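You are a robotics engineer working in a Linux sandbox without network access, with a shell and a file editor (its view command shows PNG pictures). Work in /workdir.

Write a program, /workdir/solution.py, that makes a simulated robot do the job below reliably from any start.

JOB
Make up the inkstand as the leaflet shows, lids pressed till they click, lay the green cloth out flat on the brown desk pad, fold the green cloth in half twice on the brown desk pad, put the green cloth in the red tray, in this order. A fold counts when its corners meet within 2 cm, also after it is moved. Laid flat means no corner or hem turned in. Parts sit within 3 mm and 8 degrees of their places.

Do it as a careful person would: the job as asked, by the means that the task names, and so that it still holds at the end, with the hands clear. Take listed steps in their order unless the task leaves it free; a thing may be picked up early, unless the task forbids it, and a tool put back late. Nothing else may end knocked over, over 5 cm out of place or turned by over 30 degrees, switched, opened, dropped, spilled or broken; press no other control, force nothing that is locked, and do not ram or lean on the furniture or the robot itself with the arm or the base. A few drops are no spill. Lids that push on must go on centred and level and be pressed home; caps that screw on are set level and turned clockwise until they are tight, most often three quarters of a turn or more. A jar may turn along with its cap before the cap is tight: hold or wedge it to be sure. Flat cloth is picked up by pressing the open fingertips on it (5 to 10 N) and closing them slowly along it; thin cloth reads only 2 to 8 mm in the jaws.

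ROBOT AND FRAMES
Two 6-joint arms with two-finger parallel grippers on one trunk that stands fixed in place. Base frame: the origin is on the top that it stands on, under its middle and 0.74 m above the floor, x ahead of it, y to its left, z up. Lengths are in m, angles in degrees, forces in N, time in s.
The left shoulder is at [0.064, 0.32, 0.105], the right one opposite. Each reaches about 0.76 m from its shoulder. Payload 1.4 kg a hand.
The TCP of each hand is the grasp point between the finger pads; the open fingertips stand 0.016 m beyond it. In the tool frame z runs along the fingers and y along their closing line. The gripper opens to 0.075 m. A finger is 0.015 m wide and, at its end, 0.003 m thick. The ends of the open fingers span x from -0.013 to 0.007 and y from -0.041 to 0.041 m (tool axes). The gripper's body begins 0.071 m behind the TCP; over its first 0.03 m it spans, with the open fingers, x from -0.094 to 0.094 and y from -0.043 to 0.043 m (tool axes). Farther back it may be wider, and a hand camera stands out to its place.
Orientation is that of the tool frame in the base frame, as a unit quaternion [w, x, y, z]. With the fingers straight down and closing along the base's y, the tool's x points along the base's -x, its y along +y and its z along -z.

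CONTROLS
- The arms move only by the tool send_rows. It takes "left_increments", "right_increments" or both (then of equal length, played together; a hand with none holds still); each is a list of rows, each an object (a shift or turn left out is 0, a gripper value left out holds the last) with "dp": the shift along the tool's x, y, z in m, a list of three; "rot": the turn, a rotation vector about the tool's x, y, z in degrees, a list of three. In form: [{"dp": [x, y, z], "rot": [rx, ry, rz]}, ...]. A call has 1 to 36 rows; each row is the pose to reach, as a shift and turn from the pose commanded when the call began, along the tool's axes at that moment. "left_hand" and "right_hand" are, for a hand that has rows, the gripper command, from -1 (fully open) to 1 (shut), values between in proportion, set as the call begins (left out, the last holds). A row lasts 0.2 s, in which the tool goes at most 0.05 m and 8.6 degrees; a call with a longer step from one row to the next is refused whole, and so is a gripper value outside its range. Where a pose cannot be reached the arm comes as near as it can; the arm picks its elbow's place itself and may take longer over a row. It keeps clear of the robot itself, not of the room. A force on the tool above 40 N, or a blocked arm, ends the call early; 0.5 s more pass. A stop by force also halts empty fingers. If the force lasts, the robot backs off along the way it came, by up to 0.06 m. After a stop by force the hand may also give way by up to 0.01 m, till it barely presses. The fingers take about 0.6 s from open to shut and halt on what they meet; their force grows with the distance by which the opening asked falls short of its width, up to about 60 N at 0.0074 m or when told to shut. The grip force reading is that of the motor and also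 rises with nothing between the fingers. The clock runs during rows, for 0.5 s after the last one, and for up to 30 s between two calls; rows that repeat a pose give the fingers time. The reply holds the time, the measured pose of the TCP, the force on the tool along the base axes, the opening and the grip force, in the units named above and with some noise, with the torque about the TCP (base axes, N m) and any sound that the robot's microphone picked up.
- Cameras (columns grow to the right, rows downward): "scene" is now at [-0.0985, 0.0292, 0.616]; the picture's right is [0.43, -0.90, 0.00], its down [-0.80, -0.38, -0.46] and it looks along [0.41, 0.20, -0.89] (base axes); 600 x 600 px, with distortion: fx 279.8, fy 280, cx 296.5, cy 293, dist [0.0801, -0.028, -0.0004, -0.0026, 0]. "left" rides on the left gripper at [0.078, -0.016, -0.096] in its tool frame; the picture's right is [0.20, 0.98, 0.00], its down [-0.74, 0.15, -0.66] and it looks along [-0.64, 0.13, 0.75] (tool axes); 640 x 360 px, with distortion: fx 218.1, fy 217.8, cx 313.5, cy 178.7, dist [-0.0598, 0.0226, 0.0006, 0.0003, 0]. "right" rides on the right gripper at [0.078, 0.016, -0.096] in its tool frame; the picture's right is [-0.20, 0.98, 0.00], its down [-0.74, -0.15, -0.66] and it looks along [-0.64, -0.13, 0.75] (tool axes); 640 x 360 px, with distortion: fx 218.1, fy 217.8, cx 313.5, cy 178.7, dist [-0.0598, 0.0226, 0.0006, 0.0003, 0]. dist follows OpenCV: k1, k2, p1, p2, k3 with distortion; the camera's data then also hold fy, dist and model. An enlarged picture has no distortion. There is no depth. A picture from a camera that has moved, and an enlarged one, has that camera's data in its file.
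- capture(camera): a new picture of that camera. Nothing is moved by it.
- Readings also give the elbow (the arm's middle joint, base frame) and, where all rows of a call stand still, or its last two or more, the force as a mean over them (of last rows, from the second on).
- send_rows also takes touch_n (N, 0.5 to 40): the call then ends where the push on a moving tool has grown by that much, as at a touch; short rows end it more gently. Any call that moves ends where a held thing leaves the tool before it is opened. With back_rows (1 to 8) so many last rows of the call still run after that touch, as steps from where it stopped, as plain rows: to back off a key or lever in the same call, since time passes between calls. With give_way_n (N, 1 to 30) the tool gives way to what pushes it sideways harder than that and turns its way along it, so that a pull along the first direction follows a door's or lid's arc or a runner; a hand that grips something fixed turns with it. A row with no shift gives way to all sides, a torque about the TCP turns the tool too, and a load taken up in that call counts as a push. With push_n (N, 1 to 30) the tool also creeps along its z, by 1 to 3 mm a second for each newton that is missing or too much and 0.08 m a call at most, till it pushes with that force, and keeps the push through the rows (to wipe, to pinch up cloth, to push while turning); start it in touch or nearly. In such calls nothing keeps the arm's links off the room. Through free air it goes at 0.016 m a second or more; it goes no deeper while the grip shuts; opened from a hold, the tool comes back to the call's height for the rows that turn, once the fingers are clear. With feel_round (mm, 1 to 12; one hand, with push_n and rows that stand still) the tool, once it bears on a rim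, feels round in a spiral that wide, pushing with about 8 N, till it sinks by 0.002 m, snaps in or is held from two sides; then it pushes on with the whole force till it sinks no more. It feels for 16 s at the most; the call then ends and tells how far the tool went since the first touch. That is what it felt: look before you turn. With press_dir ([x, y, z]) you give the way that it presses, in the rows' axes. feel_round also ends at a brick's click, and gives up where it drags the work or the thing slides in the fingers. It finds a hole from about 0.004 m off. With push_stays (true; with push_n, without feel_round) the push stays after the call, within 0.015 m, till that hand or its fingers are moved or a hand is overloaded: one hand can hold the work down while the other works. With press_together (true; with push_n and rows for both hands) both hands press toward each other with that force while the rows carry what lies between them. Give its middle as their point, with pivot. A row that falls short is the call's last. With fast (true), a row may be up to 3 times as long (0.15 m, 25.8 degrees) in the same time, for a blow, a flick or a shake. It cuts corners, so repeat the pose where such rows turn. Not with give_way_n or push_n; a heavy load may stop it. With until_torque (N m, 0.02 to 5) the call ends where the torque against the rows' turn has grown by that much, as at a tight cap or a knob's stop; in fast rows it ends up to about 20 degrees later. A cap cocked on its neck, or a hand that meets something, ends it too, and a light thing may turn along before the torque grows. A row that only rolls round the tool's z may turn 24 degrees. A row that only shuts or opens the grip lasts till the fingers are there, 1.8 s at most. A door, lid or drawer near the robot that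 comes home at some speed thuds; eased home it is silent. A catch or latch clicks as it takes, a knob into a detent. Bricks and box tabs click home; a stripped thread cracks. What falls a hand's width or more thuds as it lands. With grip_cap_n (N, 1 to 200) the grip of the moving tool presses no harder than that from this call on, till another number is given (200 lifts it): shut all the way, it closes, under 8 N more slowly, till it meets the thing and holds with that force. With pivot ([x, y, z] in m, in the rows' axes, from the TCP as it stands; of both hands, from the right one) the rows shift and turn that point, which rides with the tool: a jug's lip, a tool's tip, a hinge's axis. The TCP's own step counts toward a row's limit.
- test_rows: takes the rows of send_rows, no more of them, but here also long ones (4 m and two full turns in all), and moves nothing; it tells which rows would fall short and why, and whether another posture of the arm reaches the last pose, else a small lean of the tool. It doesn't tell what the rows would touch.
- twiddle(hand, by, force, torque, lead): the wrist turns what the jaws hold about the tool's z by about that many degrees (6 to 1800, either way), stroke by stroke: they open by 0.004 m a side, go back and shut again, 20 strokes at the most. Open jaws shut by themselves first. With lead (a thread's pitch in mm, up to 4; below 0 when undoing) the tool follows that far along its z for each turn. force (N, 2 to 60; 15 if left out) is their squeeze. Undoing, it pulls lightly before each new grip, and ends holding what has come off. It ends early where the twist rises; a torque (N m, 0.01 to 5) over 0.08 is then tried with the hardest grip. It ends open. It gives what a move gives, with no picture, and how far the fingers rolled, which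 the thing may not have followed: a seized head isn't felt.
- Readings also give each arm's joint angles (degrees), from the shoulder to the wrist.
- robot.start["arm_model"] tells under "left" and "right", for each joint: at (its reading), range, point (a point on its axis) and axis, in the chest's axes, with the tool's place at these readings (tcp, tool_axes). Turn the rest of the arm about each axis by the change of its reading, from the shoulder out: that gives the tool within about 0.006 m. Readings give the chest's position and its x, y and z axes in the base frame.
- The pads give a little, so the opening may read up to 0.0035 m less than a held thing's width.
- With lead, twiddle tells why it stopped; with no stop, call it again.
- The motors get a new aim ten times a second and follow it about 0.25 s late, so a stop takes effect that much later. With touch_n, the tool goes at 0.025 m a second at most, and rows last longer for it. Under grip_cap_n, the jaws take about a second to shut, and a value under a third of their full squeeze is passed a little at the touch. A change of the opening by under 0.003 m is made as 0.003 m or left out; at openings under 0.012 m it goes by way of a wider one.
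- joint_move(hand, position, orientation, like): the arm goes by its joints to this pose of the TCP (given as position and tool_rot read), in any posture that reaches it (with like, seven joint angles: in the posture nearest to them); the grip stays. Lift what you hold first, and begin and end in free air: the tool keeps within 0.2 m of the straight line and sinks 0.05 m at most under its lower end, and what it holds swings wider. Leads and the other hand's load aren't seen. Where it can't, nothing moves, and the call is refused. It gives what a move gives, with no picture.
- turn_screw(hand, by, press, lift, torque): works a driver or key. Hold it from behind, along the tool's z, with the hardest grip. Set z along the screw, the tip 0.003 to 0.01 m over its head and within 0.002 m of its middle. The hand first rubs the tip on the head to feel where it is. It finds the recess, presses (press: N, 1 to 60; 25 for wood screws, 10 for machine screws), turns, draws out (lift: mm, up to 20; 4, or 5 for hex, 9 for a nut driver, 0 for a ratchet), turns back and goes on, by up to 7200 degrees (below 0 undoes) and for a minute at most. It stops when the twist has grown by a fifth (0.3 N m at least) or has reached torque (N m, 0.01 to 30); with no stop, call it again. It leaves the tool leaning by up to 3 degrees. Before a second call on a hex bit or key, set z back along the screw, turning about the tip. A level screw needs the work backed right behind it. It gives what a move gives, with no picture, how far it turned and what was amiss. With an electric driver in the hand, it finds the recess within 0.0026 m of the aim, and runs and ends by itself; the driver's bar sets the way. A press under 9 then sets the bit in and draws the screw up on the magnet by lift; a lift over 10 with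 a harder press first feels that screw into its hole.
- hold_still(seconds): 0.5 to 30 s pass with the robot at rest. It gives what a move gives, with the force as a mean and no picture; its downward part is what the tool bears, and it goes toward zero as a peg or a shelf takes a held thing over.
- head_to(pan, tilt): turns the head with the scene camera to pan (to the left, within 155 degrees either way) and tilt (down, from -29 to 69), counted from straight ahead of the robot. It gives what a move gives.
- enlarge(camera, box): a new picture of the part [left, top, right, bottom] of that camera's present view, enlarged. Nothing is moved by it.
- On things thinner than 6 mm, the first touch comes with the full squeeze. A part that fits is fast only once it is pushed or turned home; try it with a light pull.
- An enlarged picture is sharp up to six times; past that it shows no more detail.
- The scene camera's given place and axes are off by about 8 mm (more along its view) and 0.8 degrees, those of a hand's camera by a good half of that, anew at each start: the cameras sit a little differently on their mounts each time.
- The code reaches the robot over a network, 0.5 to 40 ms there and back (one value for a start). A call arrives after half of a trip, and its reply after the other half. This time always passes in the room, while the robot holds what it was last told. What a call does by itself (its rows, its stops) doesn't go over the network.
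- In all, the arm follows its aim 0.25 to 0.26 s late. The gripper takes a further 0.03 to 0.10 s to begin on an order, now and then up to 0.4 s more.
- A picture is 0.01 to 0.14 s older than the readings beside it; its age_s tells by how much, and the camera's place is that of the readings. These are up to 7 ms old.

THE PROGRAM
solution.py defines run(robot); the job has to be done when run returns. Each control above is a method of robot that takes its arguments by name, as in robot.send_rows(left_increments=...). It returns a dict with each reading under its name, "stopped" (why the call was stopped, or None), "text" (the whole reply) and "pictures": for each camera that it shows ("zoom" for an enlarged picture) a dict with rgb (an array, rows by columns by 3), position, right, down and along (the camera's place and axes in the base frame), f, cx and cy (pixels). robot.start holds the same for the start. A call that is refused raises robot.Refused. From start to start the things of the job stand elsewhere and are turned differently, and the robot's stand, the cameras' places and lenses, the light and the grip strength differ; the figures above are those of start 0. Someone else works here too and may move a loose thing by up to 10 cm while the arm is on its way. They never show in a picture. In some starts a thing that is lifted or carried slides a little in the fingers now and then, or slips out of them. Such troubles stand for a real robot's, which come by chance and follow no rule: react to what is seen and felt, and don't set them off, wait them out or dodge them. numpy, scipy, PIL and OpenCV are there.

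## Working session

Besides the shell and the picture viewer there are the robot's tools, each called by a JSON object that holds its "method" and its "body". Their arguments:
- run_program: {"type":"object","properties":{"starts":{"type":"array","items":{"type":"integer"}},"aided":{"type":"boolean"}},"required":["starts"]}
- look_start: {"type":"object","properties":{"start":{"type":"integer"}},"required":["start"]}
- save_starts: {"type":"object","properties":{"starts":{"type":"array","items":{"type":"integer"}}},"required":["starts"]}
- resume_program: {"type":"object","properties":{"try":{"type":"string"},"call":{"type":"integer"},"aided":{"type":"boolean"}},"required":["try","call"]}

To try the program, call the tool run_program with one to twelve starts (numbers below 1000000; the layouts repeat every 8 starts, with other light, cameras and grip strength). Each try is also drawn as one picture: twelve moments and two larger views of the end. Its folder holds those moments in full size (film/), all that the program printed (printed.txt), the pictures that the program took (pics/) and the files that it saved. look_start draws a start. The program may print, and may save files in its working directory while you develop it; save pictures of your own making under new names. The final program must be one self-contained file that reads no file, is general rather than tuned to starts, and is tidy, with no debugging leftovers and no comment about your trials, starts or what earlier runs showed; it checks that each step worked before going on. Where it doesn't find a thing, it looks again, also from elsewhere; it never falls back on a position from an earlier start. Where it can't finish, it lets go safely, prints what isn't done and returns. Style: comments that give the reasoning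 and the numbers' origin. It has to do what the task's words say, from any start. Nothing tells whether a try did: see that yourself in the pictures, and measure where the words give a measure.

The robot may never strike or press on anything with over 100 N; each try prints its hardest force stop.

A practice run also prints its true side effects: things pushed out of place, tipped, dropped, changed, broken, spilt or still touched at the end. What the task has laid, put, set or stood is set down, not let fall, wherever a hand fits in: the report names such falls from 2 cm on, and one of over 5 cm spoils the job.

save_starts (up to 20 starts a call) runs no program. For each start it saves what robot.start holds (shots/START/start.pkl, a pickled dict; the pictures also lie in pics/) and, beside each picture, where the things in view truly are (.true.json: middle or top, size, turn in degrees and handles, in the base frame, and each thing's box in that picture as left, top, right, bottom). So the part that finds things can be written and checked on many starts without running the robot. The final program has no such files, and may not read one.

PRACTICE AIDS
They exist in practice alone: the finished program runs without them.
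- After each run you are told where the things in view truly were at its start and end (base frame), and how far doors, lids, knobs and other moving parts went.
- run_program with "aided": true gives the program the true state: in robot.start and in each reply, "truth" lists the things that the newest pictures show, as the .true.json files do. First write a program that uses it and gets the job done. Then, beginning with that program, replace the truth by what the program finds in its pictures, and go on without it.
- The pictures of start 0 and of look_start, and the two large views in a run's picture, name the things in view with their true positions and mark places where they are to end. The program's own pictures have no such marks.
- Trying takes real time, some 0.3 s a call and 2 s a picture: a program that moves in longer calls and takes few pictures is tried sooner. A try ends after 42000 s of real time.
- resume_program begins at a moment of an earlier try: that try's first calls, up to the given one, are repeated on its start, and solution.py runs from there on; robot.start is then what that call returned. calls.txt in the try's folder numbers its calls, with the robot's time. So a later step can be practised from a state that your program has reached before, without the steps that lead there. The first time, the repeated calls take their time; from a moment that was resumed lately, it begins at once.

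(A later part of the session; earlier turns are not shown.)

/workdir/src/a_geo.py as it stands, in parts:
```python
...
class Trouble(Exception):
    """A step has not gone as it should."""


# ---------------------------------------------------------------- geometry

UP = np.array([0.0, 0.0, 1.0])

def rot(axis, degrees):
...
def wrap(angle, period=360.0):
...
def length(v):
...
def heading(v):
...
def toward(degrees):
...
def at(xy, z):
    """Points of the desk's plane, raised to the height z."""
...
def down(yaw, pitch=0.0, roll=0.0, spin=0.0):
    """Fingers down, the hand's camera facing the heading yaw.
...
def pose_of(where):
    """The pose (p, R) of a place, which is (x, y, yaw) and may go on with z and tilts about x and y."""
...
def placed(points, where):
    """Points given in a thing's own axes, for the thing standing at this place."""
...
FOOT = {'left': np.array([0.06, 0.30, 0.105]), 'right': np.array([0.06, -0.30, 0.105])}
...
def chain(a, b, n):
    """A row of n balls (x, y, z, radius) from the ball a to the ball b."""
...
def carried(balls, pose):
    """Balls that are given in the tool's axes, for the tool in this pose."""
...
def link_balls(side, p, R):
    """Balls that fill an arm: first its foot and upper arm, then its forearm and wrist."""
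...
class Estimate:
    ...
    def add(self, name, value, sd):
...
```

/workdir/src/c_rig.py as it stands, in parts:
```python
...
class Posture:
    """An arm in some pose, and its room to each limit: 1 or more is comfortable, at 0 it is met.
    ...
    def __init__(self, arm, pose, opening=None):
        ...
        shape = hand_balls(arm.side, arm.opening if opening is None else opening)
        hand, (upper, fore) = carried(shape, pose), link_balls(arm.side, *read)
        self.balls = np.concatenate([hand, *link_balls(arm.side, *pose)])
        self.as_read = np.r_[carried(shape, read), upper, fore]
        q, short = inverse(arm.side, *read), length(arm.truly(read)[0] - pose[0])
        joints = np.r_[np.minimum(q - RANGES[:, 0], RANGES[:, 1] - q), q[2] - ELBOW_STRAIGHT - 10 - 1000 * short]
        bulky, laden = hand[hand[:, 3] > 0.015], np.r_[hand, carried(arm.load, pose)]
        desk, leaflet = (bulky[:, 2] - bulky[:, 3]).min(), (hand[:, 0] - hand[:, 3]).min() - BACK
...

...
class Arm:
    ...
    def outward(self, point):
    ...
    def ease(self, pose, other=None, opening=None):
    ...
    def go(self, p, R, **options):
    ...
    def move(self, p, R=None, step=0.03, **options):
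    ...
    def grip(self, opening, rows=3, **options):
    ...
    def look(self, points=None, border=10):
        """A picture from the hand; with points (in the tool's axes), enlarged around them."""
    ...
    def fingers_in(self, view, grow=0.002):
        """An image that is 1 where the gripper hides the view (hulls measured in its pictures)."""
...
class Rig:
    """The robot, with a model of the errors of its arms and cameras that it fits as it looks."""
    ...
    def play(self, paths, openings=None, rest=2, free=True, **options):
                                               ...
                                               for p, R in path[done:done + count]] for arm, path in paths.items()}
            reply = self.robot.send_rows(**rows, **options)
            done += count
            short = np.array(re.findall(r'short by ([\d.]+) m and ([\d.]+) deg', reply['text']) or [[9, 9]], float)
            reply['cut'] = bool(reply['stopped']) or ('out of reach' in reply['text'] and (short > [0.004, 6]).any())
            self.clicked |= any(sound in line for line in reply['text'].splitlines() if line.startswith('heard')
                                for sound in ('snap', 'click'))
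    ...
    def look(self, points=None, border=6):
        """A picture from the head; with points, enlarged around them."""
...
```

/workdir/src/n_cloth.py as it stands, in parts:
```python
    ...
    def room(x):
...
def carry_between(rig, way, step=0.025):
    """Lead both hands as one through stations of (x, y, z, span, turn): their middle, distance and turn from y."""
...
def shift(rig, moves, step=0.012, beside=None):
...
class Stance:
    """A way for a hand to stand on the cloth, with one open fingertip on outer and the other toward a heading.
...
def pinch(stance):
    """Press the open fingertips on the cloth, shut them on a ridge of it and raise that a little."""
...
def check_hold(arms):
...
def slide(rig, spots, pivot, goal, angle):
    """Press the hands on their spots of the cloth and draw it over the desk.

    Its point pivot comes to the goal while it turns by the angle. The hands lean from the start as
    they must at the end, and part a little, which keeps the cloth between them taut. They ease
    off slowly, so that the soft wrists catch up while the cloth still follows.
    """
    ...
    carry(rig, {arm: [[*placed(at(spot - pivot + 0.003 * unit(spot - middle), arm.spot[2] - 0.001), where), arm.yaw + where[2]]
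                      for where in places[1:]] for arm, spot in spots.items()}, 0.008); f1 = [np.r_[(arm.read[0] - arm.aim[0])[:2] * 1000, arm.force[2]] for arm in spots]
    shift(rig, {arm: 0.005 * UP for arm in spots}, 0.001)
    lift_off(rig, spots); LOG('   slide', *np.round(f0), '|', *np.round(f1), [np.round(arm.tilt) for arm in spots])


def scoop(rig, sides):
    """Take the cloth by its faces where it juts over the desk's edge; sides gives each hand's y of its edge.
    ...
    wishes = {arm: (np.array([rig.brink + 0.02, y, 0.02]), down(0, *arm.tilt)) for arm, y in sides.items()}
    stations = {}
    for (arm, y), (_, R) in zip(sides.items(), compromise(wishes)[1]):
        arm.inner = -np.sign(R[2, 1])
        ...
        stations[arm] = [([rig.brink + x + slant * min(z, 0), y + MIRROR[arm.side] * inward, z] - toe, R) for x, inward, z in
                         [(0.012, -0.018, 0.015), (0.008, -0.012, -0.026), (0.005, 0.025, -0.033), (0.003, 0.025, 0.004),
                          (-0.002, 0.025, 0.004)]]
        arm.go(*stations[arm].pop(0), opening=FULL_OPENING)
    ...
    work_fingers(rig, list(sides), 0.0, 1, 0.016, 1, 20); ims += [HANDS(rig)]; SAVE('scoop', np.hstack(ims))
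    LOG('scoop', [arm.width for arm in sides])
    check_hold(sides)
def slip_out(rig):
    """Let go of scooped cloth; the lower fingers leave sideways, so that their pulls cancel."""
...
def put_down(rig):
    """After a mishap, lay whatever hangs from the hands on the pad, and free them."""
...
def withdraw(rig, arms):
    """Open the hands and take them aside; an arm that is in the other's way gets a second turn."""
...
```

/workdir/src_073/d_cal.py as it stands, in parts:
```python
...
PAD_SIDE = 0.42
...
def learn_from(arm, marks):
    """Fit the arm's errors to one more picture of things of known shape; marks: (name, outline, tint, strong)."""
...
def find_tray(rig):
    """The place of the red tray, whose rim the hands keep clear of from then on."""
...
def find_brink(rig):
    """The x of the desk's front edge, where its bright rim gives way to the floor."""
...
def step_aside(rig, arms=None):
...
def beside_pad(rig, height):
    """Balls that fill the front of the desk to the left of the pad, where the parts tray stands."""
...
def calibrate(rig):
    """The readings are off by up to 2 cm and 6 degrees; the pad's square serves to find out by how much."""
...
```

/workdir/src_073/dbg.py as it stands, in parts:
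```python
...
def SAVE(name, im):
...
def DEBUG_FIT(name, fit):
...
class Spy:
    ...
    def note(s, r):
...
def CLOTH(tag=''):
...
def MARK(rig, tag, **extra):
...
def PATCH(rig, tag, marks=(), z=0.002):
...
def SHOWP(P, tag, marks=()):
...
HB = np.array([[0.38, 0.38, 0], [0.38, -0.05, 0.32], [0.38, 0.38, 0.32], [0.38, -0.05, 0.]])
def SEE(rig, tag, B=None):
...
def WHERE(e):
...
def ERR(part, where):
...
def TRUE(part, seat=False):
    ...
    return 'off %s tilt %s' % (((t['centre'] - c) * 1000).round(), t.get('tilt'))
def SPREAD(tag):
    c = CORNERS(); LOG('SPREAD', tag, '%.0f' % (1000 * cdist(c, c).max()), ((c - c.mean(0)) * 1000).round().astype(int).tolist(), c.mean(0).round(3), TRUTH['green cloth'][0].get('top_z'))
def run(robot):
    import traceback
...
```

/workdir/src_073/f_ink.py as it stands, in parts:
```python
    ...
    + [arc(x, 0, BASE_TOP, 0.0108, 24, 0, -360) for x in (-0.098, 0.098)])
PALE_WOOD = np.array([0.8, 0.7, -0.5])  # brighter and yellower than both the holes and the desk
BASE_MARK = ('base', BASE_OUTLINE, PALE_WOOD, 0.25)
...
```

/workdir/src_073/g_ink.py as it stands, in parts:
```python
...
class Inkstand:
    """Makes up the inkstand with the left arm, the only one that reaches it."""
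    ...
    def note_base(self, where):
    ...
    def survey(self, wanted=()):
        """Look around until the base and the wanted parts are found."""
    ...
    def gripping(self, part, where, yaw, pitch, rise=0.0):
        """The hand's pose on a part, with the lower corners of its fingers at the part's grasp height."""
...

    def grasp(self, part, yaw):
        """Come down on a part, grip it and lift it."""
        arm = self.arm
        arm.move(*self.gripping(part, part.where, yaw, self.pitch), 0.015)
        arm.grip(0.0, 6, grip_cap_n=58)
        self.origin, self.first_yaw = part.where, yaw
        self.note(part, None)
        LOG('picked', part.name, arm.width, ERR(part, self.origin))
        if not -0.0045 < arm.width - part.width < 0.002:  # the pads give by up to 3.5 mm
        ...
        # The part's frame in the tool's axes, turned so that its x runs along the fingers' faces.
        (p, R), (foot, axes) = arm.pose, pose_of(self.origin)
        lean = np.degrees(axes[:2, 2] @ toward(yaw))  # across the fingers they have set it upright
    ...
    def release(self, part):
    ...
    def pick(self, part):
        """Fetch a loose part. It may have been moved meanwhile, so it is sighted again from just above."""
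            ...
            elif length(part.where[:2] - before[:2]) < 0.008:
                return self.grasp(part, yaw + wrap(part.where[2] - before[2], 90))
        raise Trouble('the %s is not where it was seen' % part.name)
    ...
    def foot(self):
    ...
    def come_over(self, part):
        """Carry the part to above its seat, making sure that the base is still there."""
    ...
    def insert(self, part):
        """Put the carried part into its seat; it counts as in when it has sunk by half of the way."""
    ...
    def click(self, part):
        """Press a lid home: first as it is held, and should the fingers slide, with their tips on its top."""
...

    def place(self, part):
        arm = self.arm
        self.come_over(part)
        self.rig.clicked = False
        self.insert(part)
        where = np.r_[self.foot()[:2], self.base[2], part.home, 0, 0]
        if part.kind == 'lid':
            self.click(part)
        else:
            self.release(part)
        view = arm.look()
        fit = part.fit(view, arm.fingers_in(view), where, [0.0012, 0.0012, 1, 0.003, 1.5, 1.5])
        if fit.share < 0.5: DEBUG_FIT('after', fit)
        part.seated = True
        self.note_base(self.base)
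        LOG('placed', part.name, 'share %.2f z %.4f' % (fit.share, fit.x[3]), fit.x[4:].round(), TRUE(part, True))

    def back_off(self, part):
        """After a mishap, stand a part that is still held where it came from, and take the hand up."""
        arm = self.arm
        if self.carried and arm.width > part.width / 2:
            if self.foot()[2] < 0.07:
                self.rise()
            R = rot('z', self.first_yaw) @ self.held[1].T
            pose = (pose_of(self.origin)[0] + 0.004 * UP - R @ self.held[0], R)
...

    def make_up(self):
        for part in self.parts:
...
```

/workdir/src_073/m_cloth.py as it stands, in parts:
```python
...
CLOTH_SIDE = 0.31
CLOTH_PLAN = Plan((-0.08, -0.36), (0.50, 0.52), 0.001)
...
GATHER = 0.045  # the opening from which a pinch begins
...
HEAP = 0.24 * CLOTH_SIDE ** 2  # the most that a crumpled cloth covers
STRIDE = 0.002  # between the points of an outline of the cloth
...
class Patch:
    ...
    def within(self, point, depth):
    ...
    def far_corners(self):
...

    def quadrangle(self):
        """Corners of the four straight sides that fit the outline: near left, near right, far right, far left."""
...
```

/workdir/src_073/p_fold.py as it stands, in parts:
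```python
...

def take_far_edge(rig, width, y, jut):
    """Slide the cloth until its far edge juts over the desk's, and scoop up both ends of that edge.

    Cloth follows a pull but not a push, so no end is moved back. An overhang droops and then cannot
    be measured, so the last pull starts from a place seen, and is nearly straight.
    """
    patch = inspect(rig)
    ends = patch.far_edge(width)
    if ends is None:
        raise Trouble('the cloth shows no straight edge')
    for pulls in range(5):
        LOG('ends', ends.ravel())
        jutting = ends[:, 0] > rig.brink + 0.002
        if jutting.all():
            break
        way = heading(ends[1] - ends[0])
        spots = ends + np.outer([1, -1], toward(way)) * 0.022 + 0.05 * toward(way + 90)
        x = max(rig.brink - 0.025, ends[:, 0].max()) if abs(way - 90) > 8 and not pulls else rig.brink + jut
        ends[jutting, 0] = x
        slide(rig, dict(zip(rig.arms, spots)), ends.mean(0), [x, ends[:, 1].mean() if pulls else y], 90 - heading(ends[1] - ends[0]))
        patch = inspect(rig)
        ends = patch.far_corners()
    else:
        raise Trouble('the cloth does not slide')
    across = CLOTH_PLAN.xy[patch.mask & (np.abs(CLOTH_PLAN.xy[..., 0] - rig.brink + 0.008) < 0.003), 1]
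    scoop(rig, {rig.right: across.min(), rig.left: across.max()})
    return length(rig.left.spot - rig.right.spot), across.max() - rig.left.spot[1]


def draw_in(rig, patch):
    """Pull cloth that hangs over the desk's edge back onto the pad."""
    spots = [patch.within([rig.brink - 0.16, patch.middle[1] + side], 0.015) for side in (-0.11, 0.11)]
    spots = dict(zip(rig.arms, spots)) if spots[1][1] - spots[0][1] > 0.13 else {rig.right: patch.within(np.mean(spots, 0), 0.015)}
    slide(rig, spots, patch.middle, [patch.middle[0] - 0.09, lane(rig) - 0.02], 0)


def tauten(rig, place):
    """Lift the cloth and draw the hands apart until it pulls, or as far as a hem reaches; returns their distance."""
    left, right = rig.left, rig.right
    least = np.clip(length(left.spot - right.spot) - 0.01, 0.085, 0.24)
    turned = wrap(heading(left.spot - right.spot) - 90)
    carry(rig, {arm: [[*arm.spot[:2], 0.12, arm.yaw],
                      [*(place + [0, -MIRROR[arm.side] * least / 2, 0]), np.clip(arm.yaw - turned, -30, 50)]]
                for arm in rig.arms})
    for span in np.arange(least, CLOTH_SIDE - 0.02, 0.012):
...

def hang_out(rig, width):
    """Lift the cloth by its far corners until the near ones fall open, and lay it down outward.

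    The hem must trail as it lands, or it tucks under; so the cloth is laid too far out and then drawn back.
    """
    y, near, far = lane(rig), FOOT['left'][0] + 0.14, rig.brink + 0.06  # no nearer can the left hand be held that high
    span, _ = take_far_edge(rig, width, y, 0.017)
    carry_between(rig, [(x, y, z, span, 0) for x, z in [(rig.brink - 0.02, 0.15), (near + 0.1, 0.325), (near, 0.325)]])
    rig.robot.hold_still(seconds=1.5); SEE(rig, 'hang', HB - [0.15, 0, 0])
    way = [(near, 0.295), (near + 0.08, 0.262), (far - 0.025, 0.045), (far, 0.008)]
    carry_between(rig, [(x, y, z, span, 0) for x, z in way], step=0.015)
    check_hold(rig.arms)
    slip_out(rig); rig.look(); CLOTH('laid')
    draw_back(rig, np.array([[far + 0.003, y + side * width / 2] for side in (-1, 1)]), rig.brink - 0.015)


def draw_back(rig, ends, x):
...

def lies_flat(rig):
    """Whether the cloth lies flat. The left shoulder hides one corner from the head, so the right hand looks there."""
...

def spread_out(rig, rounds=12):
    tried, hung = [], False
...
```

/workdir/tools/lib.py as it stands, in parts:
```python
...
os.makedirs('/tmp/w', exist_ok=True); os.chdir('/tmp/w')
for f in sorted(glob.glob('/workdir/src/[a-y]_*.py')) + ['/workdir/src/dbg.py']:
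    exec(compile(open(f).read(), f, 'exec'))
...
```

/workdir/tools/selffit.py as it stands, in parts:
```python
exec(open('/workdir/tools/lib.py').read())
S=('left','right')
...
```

```bash
cd /workdir && python3 - <<'E'
import sys; sys.path.insert(0,'/workdir/tools')
from ed import *
# ---- rig
rep('c_rig.py','''        hand, (upper, fore) = carried(shape, pose), link_balls(arm.side, *read)
        self.balls = np.concatenate([hand, *link_balls(arm.side, *pose)])
''','''        hand, links, (upper, fore) = carried(shape, pose), link_balls(arm.side, *pose), link_balls(arm.side, *read)
        self.balls = np.concatenate([hand, *links])
''')
rep('c_rig.py','np.r_[hand, carried(arm.load, pose)]','np.r_[hand, links[1], carried(arm.load, pose)]')
rep('c_rig.py','''            reply = self.robot.send_rows(**rows, **options)
''','''            try:
                reply = self.robot.send_rows(**rows, **options)
            except self.robot.Refused as refusal:
                raise Trouble(str(refusal)) from refusal
''')
rep('a_geo.py','''    """A step has not gone as it should."""
''','''    """A step has not gone as it should."""


# A picture that lacks what is looked for leaves an empty selection, on which numpy raises the other two.
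MISHAPS = (Trouble, ValueError, IndexError)
''')
# ---- inkstand
sub('g_ink.py','    def place(self, part):','    def back_off','''    def place(self, part):
        """Seat the carried part. A lid that has not clicked, or a part that stands askew, is taken up again."""
        arm = self.arm
        for _ in range(3):
            self.come_over(part)
            self.rig.clicked = False
            self.insert(part)
            where = np.r_[self.foot()[:2], self.base[2], part.home, 0, 0]
            if part.kind == 'lid':
                self.click(part)
                part.seated = self.rig.clicked
            else:
                self.release(part)
                view = arm.look()
                fit = part.fit(view, arm.fingers_in(view), where, [0.0012, 0.0012, 1, 0.003, 1.5, 1.5])
                part.seated = fit.share > 0.38  # of its outline; over 0.5 when it sits right, under 0.3 when it leans
                if fit.share < 0.5: DEBUG_FIT('after', fit)
                LOG('placed', part.name, 'share %.2f z %.4f' % (fit.share, fit.x[3]), fit.x[4:].round(), TRUE(part, True))
            if part.seated:
                return self.note_base(self.base)
            self.grasp(part, where, self.yaw)
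        raise Trouble('the %s does not sit right' % part.name)

''')
rep('g_ink.py','''    def grasp(self, part, yaw):
        """Come down on a part, grip it and lift it."""
        arm = self.arm
        arm.move(*self.gripping(part, part.where, yaw, self.pitch), 0.015)
        arm.grip(0.0, 6, grip_cap_n=58)
        self.origin, self.first_yaw = part.where, yaw
        self.note(part, None)
        LOG('picked', part.name, arm.width, ERR(part, self.origin))''','''    def grasp(self, part, where, yaw):
        """Come down on a part, grip it and lift it."""
        arm = self.arm
        arm.move(*self.gripping(part, where, yaw, self.pitch), 0.015)
        arm.grip(0.0, 6, grip_cap_n=58)
        self.note(part, None)
        LOG('picked', part.name, arm.width, ERR(part, where))''')
rep('g_ink.py','arm.pose, pose_of(self.origin)','arm.pose, pose_of(where)')
rep('g_ink.py','''                return self.grasp(part, yaw + wrap(part.where[2] - before[2], 90))''','''                self.origin, self.first_yaw = part.where, yaw + wrap(part.where[2] - before[2], 90)
                return self.grasp(part, self.origin, self.first_yaw)''')
sub('g_ink.py','    def make_up(self):',None,'''    def study_base(self):
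        """Refine the arm's model where it matters most, from views (along, z, yaw, pitch) of the base's holes."""
        arm, model = self.arm, self.rig.model
        model.add('base', self.base[:3], [0.005, 0.005, 1.5])
        for along, z, yaw, pitch in [(0.0, 0.09, -60, 0), (0.02, 0.08, 0, 0), (-0.01, 0.10, 50, 0), (0.08, 0.09, 0, 12)]:
            pose = (placed([along, 0, z], self.base), down(arm.outward(self.base) + yaw, pitch))
            if arm.ease(pose) > 0.2:
                arm.go(*pose)
                learn_from(arm, [BASE_MARK])
            else: LOG('skip base view', along, yaw, Posture(arm, pose).room.round(1))
        self.base = np.r_[model['base'], 0, 0, 0]

    def make_up(self):
        self.survey(self.parts)
        del self.rig.obstacles['parts tray']  # each part is now known by itself
        self.study_base()
        for part in self.parts:
            for _ in range(6):
                try:
                    self.pick(part)
                    self.place(part)
                    break
                except MISHAPS as trouble:
                    SAVE('trouble', self.arm.look().rgb); MARK(self.rig, 'ink%d' % _calls[0])
                    LOG('TROUBLE', trouble, WHERE(trouble), self.arm.width, self.arm.tips, TRUE(part))
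                    with contextlib.suppress(Trouble):
                        self.back_off(part)
                    if 'not to be found' in str(trouble): break
            else:
                raise Trouble('the %s is not in its place' % part.name)
        self.rig.obstacles['parts tray'] = beside_pad(self.rig, 0.04)
        self.rig.obstacles['base'] = carried(BASE_BALLS, pose_of(self.base))
        step_aside(self.rig)
''')
rep('f_ink.py','''PALE_WOOD =''','''BASE_BALLS = np.concatenate([chain([-0.10, y, 0.02, 0.025], [0.10, y, 0.02, 0.025], 8) for y in (-0.02, 0.02)])
PALE_WOOD =''')
# ---- cloth
rep('n_cloth.py','''; f1 = [np.r_[(arm.read[0] - arm.aim[0])[:2] * 1000, arm.force[2]] for arm in spots]
    shift(rig, {arm: 0.005 * UP for arm in spots}, 0.001)''','''; f1 = [np.r_[(arm.read[0] - arm.aim[0])[:2] * 1000, arm.force[2]] for arm in spots]
    lags = {arm: at(0.6 * (arm.aim[0] - arm.read[0]), 0) for arm in spots}
    shift(rig, lags, 0.002)
    shift(rig, {arm: at(-lag / 2, 0.005) for arm, lag in lags.items()}, 0.001)''')
rep('n_cloth.py','''They ease
    off slowly, so that the soft wrists catch up while the cloth still follows.''','''The soft
    wrists trail; part of that is made up for, and the rest they catch up as they slowly ease off.''')
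rep('n_cloth.py','''    stations = {}
    for (arm, y), (_, R)''','''    stations, under = {}, min(0.025, (np.ptp(list(sides.values())) - 0.104) / 2)  # or the upper fingers would meet
    for (arm, y), (_, R)''')
rep('n_cloth.py','''(0.005, 0.025, -0.033), (0.003, 0.025, 0.004),
                          (-0.002, 0.025, 0.004)]]''','''(0.005, under, -0.033), (0.003, under, 0.004),
                          (-0.002, under, 0.004)]]''')
rep('n_cloth.py',"LOG('scoop', [arm.width for arm in sides])","LOG('scoop', [arm.width for arm in sides], 'under %.3f' % under, [[r[a.side + '_width'] for a in sides] for r in [rig.robot.hold_still(seconds=0.5) for _ in range(2)]])")
rep('m_cloth.py','''    def quadrangle(self):''','''    def near_corners(self):
        return self.rim[(self.rim @ [[-1, -1], [-1, 1]]).argmax(0)]

    def quadrangle(self):''')
sub('p_fold.py','def take_far_edge','def draw_in','''def take_far_edge(rig, width, y, jut):
    """Slide the cloth until its far edge juts over the desk's, and scoop up both ends of that edge.

    Cloth follows a pull but not a push, so no end is moved back. An overhang droops and then cannot
    be measured, so the last pull starts from a place seen, and is nearly straight.
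    Returns the distance of the hands, and how far the cloth reaches out beside the right and the left one.
    """
    patch = inspect(rig)
    ends, pulls = patch.far_edge(width), 0
    if ends is None:
        raise Trouble('the cloth shows no straight edge')
    for first in (True, False, False, False, False):
        LOG('ends', ends.ravel())
        jutting = ends[:, 0] > rig.brink + (0.002 if pulls < 2 else -0.004)
        if jutting.all():
            break
        way = heading(ends[1] - ends[0])
        spots = ends + np.outer([1, -1], toward(way)) * 0.022 + 0.05 * toward(way + 90)
        if first and abs(way - 90) > 8:
            x = max(rig.brink - 0.025, ends[:, 0].max())
        else:
            x, pulls = rig.brink + (0.012 if pulls else jut), pulls + 1
        ends[jutting, 0] = x
        slide(rig, dict(zip(rig.arms, spots)), ends.mean(0), [x, y if first else ends[:, 1].mean()], 90 - heading(ends[1] - ends[0]))
        patch = inspect(rig)
        ends = patch.far_corners()
    else:
        raise Trouble('the cloth does not slide')
    across = CLOTH_PLAN.xy[patch.mask & (np.abs(CLOTH_PLAN.xy[..., 0] - rig.brink + 0.008) < 0.003), 1]
    scoop(rig, {rig.right: across.min(), rig.left: across.max()})
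    right, left = rig.right.spot, rig.left.spot
    return length(left - right), (right[1] - across.min(), across.max() - left[1])


def lead_of_edge(rig, span):
    """How far the scooped edge reaches out beyond the fingers."""
    middle = (rig.left.spot + rig.right.spot) / 2
    rim = PATCH(rig, 'held', z=middle[2]).rim - middle[:2]
    return np.clip(np.mean([rim[np.abs(rim[:, 1] - k * (span / 2 - 0.02)) < 0.008, 0].max() for k in (1, -1)]), 0, 0.03)


''')
sub('p_fold.py','def draw_in','def tauten','''def draw_in(rig, patch):
    """Pull cloth that hangs over the desk's edge back onto the pad; if it is spread, by its near side."""
    ends = patch.quadrangle()[[1, 0]]
    way = heading(ends[1] - ends[0])
    near = pad_front(rig) + 0.004 - CLOTH_SIDE
    if patch.area > 0.6 * CLOTH_SIDE ** 2 and ends[:, 0].max() > near + 0.008:
        spots = ends + np.outer([0.025, -0.04], toward(way)) + 0.06 * toward(way - 90)
        spots = dict(zip(rig.arms, [patch.within(spot, 0.015) for spot in spots]))
        return slide(rig, spots, ends.mean(0), [near, lane(rig)], 90 - way)
    spots = [patch.within([rig.brink - 0.16, patch.middle[1] + side], 0.015) for side in (-0.11, 0.11)]
    spots = dict(zip(rig.arms, spots)) if spots[1][1] - spots[0][1] > 0.13 else {rig.right: patch.within(np.mean(spots, 0), 0.015)}
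    slide(rig, spots, patch.middle, [patch.middle[0] - 0.07, lane(rig) - 0.02], 0)


''')
sub('p_fold.py','def hang_out','def lies_flat','''def hang_out(rig, width):
    """Lift the cloth by its far corners until the near ones fall open, and lay it down outward.

    The hem must trail as it lands, or it tucks under; so the cloth is laid too far out, to be drawn in next.
    """
    y, near, far = lane(rig), FOOT['left'][0] + 0.14, rig.brink + 0.05  # no nearer can the left hand be held that high
    span, _ = take_far_edge(rig, width, y, 0.016)
    carry_between(rig, [(x, y, z, span, 0) for x, z in [(rig.brink - 0.02, 0.15), (near + 0.1, 0.325), (near, 0.325)]])
    rig.robot.hold_still(seconds=1.5); SEE(rig, 'hang', HB - [0.15, 0, 0])
    way = [(near, 0.295), (near + 0.08, 0.262), (far - 0.025, 0.045), (far, 0.008)]
    carry_between(rig, [(x, y, z, span, 0) for x, z in way], step=0.015)
    check_hold(rig.arms)
    slip_out(rig)


''')
sub('p_fold.py','def spread_out',None,'''def spread_out(rig):
    """Work on the cloth, whatever its state, until it lies flat on the pad."""
    tried, hung = [], False
    for _ in range(28):
        try:
            patch = inspect(rig); MARK(rig, 'spread%d' % _calls[0])
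            edge = patch.far_edge(CLOTH_SIDE, 0.08) if patch.area > 0.6 * CLOTH_SIDE ** 2 else None
            width = 0 if edge is None else length(edge[1] - edge[0])
            if patch.middle[1] < rig.model['pad'][1] - PAD_SIDE / 2 + 0.03:
                fetch_back(rig, patch)
            elif (patch.rim[:, 0] > rig.brink - 0.003).sum() * STRIDE > (0.06 if width else 0.02):
                draw_in(rig, patch)
            elif patch.area > 0.9 * CLOTH_SIDE ** 2 and lies_flat(rig):
                if patch.far_corners()[:, 0].mean() < pad_front(rig) + 0.015:
                    return
                draw_in(rig, patch)
            elif width > CLOTH_SIDE - 0.018 or (width and not hung):
                hung = True
                hang_out(rig, width)
            elif patch.area < HEAP and patch.middle[0] < rig.brink - 0.2:  # too near for the left hand
                slide(rig, {rig.right: patch.middle}, patch.middle, [rig.brink - 0.14, lane(rig) - 0.02], 0)
            else:
                # A strip that is turned in along one side stays so until the cloth is hung by a side.
                turn, hung = 90 * hung, False
                both = stances_on_hem(rig, patch, tried, turn); SHOWP(patch, 'q', [s.spot for s in both])
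                pull_open(rig, *both)
        except MISHAPS as trouble:
            LOG('TROUBLE', trouble, WHERE(trouble))
            put_down(rig)
    raise Trouble('the cloth does not come to lie flat')


def fetch_back(rig, patch):
    """Lift the cloth from where it lies beside the pad, as in the tray, and lower it onto the pad."""
    outer = patch.within(patch.middle, 0.6 * patch.depth.max())
    pinch(min((Stance(rig.right, outer - GATHER / 2 * toward(way), way, pitch, 0, 0)
               for way in (0, 90) for pitch in range(-16, 50, 8)), key=lambda each: each.cost))
    shift(rig, {rig.right: 0.27 * UP}, 0.025)
    put_down(rig)


def fold_once(rig):
    """Fold the flat cloth in half.

    Hung over the desk's edge and dragged in, its free half comes to lie smooth; the held edge is then
    brought out again to where the free one is seen, so the fingers let go just as they took hold.
    """
    y, front = lane(rig), pad_front(rig) - 0.01
    span, beside = take_far_edge(rig, CLOTH_SIDE, y, 0.016)
    lead = lead_of_edge(rig, span); LOG('lead', lead, span, beside)
    way = [(0, 0.05), (-0.03, 0.20), (0.012, 0.31), (0.04, 0.295), (0.03, 0.25)]
    carry_between(rig, [(rig.brink + x, y, z, span, 0) for x, z in way])
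    carry_between(rig, [(front - back, y, z, span, 0) for back, z in [(0.058, 0.25), (0.14, 0.16), (0.11, 0.06)]], step=0.015)
    check_hold(rig.arms)
    ends = PATCH(rig, 'half').far_edge(CLOTH_SIDE, 0.02)
    LOG('half', None if ends is None else ends.ravel())
    if ends is None:
        raise Trouble('the lower half does not lie smooth')
    turned = heading(ends[1] - ends[0]) - 90
    goal = placed([0.003 - lead, (beside[0] - beside[1]) / 2, 0], [*ends.mean(0), turned])[:2]  # the edge recedes by 3 mm as it falls
    way = [(0.03, 0.018), (0, 0.008)]
    carry_between(rig, [(*(goal - back * toward(turned)), z, span + 0.003, turned) for back, z in way], step=0.01)
    rig.look(); CLOTH('down')
    slip_out(rig)
    patch = inspect(rig)
    if not is_oblong(patch, HALF, CLOTH_SIDE, 0.015):
        raise Trouble('the corners of the first fold do not meet')
    return patch


def turn_round(rig, patch, reach, angle, goal):
    """Give the folded cloth a quarter turn, the hands pressing on two spots that lie at reach from its middle."""
    q = patch.quadrangle()
    middle, turned = q.mean(0), heading(q[0] + q[3] - q[1] - q[2]) - 90
    spots = placed(at(np.outer([-1, 1], reach), 0), [*middle, turned])[:, :2]
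    slide(rig, dict(zip(rig.arms, spots)), middle, goal, angle - turned)


def fold_again(rig):
    """Fold the doubled cloth, whose open side is on the right, by turning its far half over onto the near one.

    Its layers would shift if it hung free, so the near half stays down; it is only dragged out to where
    the left hand can reach it.
    """
    y = lane(rig) - 0.075
    span, beside = take_far_edge(rig, HALF, y, 0.02)
    lead = lead_of_edge(rig, span); LOG('lead', lead, span, beside)
    carry_between(rig, [(rig.brink + 0.01, y, 0.05, span, 0, 0), (rig.brink + 0.04, y, 0.11, span, 0, 0.15)], step=0.012)
    x, y = Patch(rig).near_corners().mean(0); CLOTH('dragged')
    arch = [(0.14, 0.125, 0.45), (0.07, 0.113, 0.7)]
    carry_between(rig, [(x + out, y, z, span, 0, flip) for out, z, flip in arch], step=0.012)
    check_hold(rig.arms)
    ends = PATCH(rig, 'half').near_corners(); LOG('near', ends.ravel())
    turned = heading(ends[1] - ends[0]) - 90 - 3  # the left hand leans, so its end lands 7 mm farther on
    goal = placed([lead + 0.002, beside[0] + span / 2, 0], [*ends[0], turned])[:2]
    arch = [(0.012, 0.06, 0.9), (0, 0.011, 1)]
    carry_between(rig, [(*(goal + out * toward(turned)), z, span, turned, flip) for out, z, flip in arch], step=0.012)
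    rig.look(); CLOTH('down')
    slip_out(rig)
    patch = inspect(rig); SPREAD('fold2')
    if not is_oblong(patch, HALF, HALF, 0.014):
        raise Trouble('the corners of the second fold do not meet')
    return patch


def stow(rig):
    """Carry the folded cloth to the tray by an open side, so that its corners stay clamped together."""
    y = lane(rig) - 0.05
    span, _ = take_far_edge(rig, HALF, y, 0.024)
    if rig.right.width < 0.0028:  # four layers read 3.3 mm, three 2.5 mm
        raise Trouble('a corner of the cloth lies short of the others')
    carry_between(rig, [(rig.brink - 0.04, y, 0.19, span, 0)])
    tray = find_tray(rig)
    for _ in range(3):  # the tray may have been moved meanwhile
        carry_between(rig, [(*placed([-0.085, 0, 0.19], tray), span, tray[2])])
        before, tray = tray, find_tray(rig); SAVE('tray', rig.look().rgb)
        if length(tray[:2] - before[:2]) < 0.02:
            break
    way = [(-0.085, 0.145), (-0.03, 0.11), (0.055, 0.018)]
    carry_between(rig, [(*placed([x, 0, z], before), span, before[2]) for x, z in way], step=0.015)
    check_hold(rig.arms)
    slip_out(rig)
    step_aside(rig)
    patch = PATCH(rig, 'end', z=0.012); SPREAD('end')
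    inside = np.abs((patch.rim - before[:2]) @ rot('z', before[2])[:2, :2]).max() < 0.125
    if not (is_oblong(patch, HALF, HALF, 0.018) and inside):
        raise Trouble('the cloth does not lie folded in the tray')


# ---------------------------------------------------------------- the job

def do_job(rig, steps):
    """Do the steps in their order, and keep in steps those that are still to do."""
    calibrate(rig); LOG('pad', rig.model['pad']); MARK(rig, 'cal')
    Inkstand(rig).make_up()
    cloth_steps = steps[1:]
    rig.brink = find_brink(rig); LOG('pad', rig.model['pad'], rig.brink); MARK(rig, 'ink')
    for tries_left in range(4, -1, -1):
        try:
            steps[:] = cloth_steps
            find_tray(rig)
            spread_out(rig); MARK(rig, 'flat%d' % tries_left)
            steps.pop(0)
            turn_round(rig, fold_once(rig), [0, 0.11], -90, [rig.brink - 0.19, lane(rig) - 0.03]); MARK(rig, 'turned%d' % tries_left)
            turn_round(rig, fold_again(rig), [0.044, 0.044], 90, [rig.brink - 0.13, lane(rig) - 0.04]); MARK(rig, 'square%d' % tries_left)
            steps.pop(0)
            stow(rig)
            steps.pop(0)
            return
        except MISHAPS as trouble:
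            LOG('TROUBLE', trouble, WHERE(trouble))
            if not tries_left:
                raise
            put_down(rig)


def main(robot):
    rig = Rig(Spy(robot))
    steps = ['make up the inkstand', 'lay the cloth out flat', 'fold the cloth twice', 'put the cloth in the tray']
    try:
        do_job(rig, steps)
    except MISHAPS as trouble:
        print('Not done: %s (%s).' % (', '.join(steps), trouble))
        put_down(rig) if rig.brink else withdraw(rig, rig.arms)
''')
E
: > src/exp.py; tools/b.sh; python3 - <<'E'
import re
s=open('/workdir/src/dbg.py').read()
s=s.replace("def SPREAD(tag):\n","def SPREAD(tag):\n    if not TRUTH: return\n")
open('/workdir/src/dbg.py','w').write(s)
E
tools/b.sh; cat > /tmp/t23.py <<'E'
exec(open('/workdir/tools/lib.py').read())
LOG=lambda *a: print(*a) if a[0] in('tight',) else None
class P:
    def __init__(s,q): s.q=np.array(q)
    def quadrangle(s): return s.q
for run in ('073_start20','073_start18','073_start16','073_start21'):
    rig = ghostly(run); b=rig.brink; step_aside(rig)
    def rep_(t): print(run,t,round(rig.robot.least,2), rig.robot.where); rig.robot.least=9
    y=lane(rig)
    turn_round(rig,P([[0.24,y+.155],[0.24,y-.155],[0.395,y-.155],[0.395,y+.155]]),[0,0.11],-90,[b-0.19,y-0.03]); step_aside(rig); rep_('strip')
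    y-=0.07
    turn_round(rig,P([[0.24,y+.078],[0.24,y-.078],[0.395,y-.078],[0.395,y+.078]]),[0.044,0.044],90,[b-0.13,lane(rig)-0.04]); step_aside(rig); rep_('square')
    scoop(rig,{rig.right:0.05,rig.left:0.195}); rep_('scoop')
E
time python3 /tmp/t23.py
```

```text
073_start20 strip 0.66 (['slide', 'lift_off', 'shift', 'carry', 'travel'], 2, 6, 18)
073_start20 square 1.22 (['slide', 'set_down', 'go', 'follow'], 0, 15, 12)
073_start20 scoop 0.6 (['travel'], 0, 8, 18)
073_start18 strip 0.73 (['slide', 'shift', 'carry', 'travel'], 4, 7, 18)
073_start18 square 1.03 (['slide', 'set_down', 'travel'], 1, 6, 12)
073_start18 scoop 0.6 (['travel'], 0, 8, 18)
073_start16 strip 0.74 (['slide', 'lift_off', 'shift', 'carry', 'travel'], 3, 6, 18)
073_start16 square 1.0 (['slide', 'set_down', 'travel'], 1, 6, 12)
073_start16 scoop 0.46 (['travel'], 10, 13, 18)
073_start21 strip 0.85 (['slide', 'set_down', 'travel'], 1, 6, 3)
073_start21 square 1.04 (['slide', 'set_down', 'go', 'follow'], 0, 15, 12)Traceback (most recent call last):
  File "/tmp/t23.py", line 13, in <module>
    scoop(rig,{rig.right:0.05,rig.left:0.195}); rep_('scoop')
    ~~~~~^^^^^^^^^^^^^^^^^^^^^^^^^^^^^^^^^^^^^
  File "/workdir/src/n_cloth.py", line 218, in scoop
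    rig.travel({arm: way[:2] for arm, way in stations.items()}, 0.008); ims = [HANDS(rig)]
    ~~~~~~~~~~^^^^^^^^^^^^^^^^^^^^^^^^^^^^^^^^^^^^^^^^^^^^^^^^^^^^^^^^
  File "/workdir/src/c_rig.py", line 314, in travel
    raise Trouble('the arms would meet')
Trouble: the arms would meet

real	0m10.684s
user	0m10.722s
sys	0m0.100s
```

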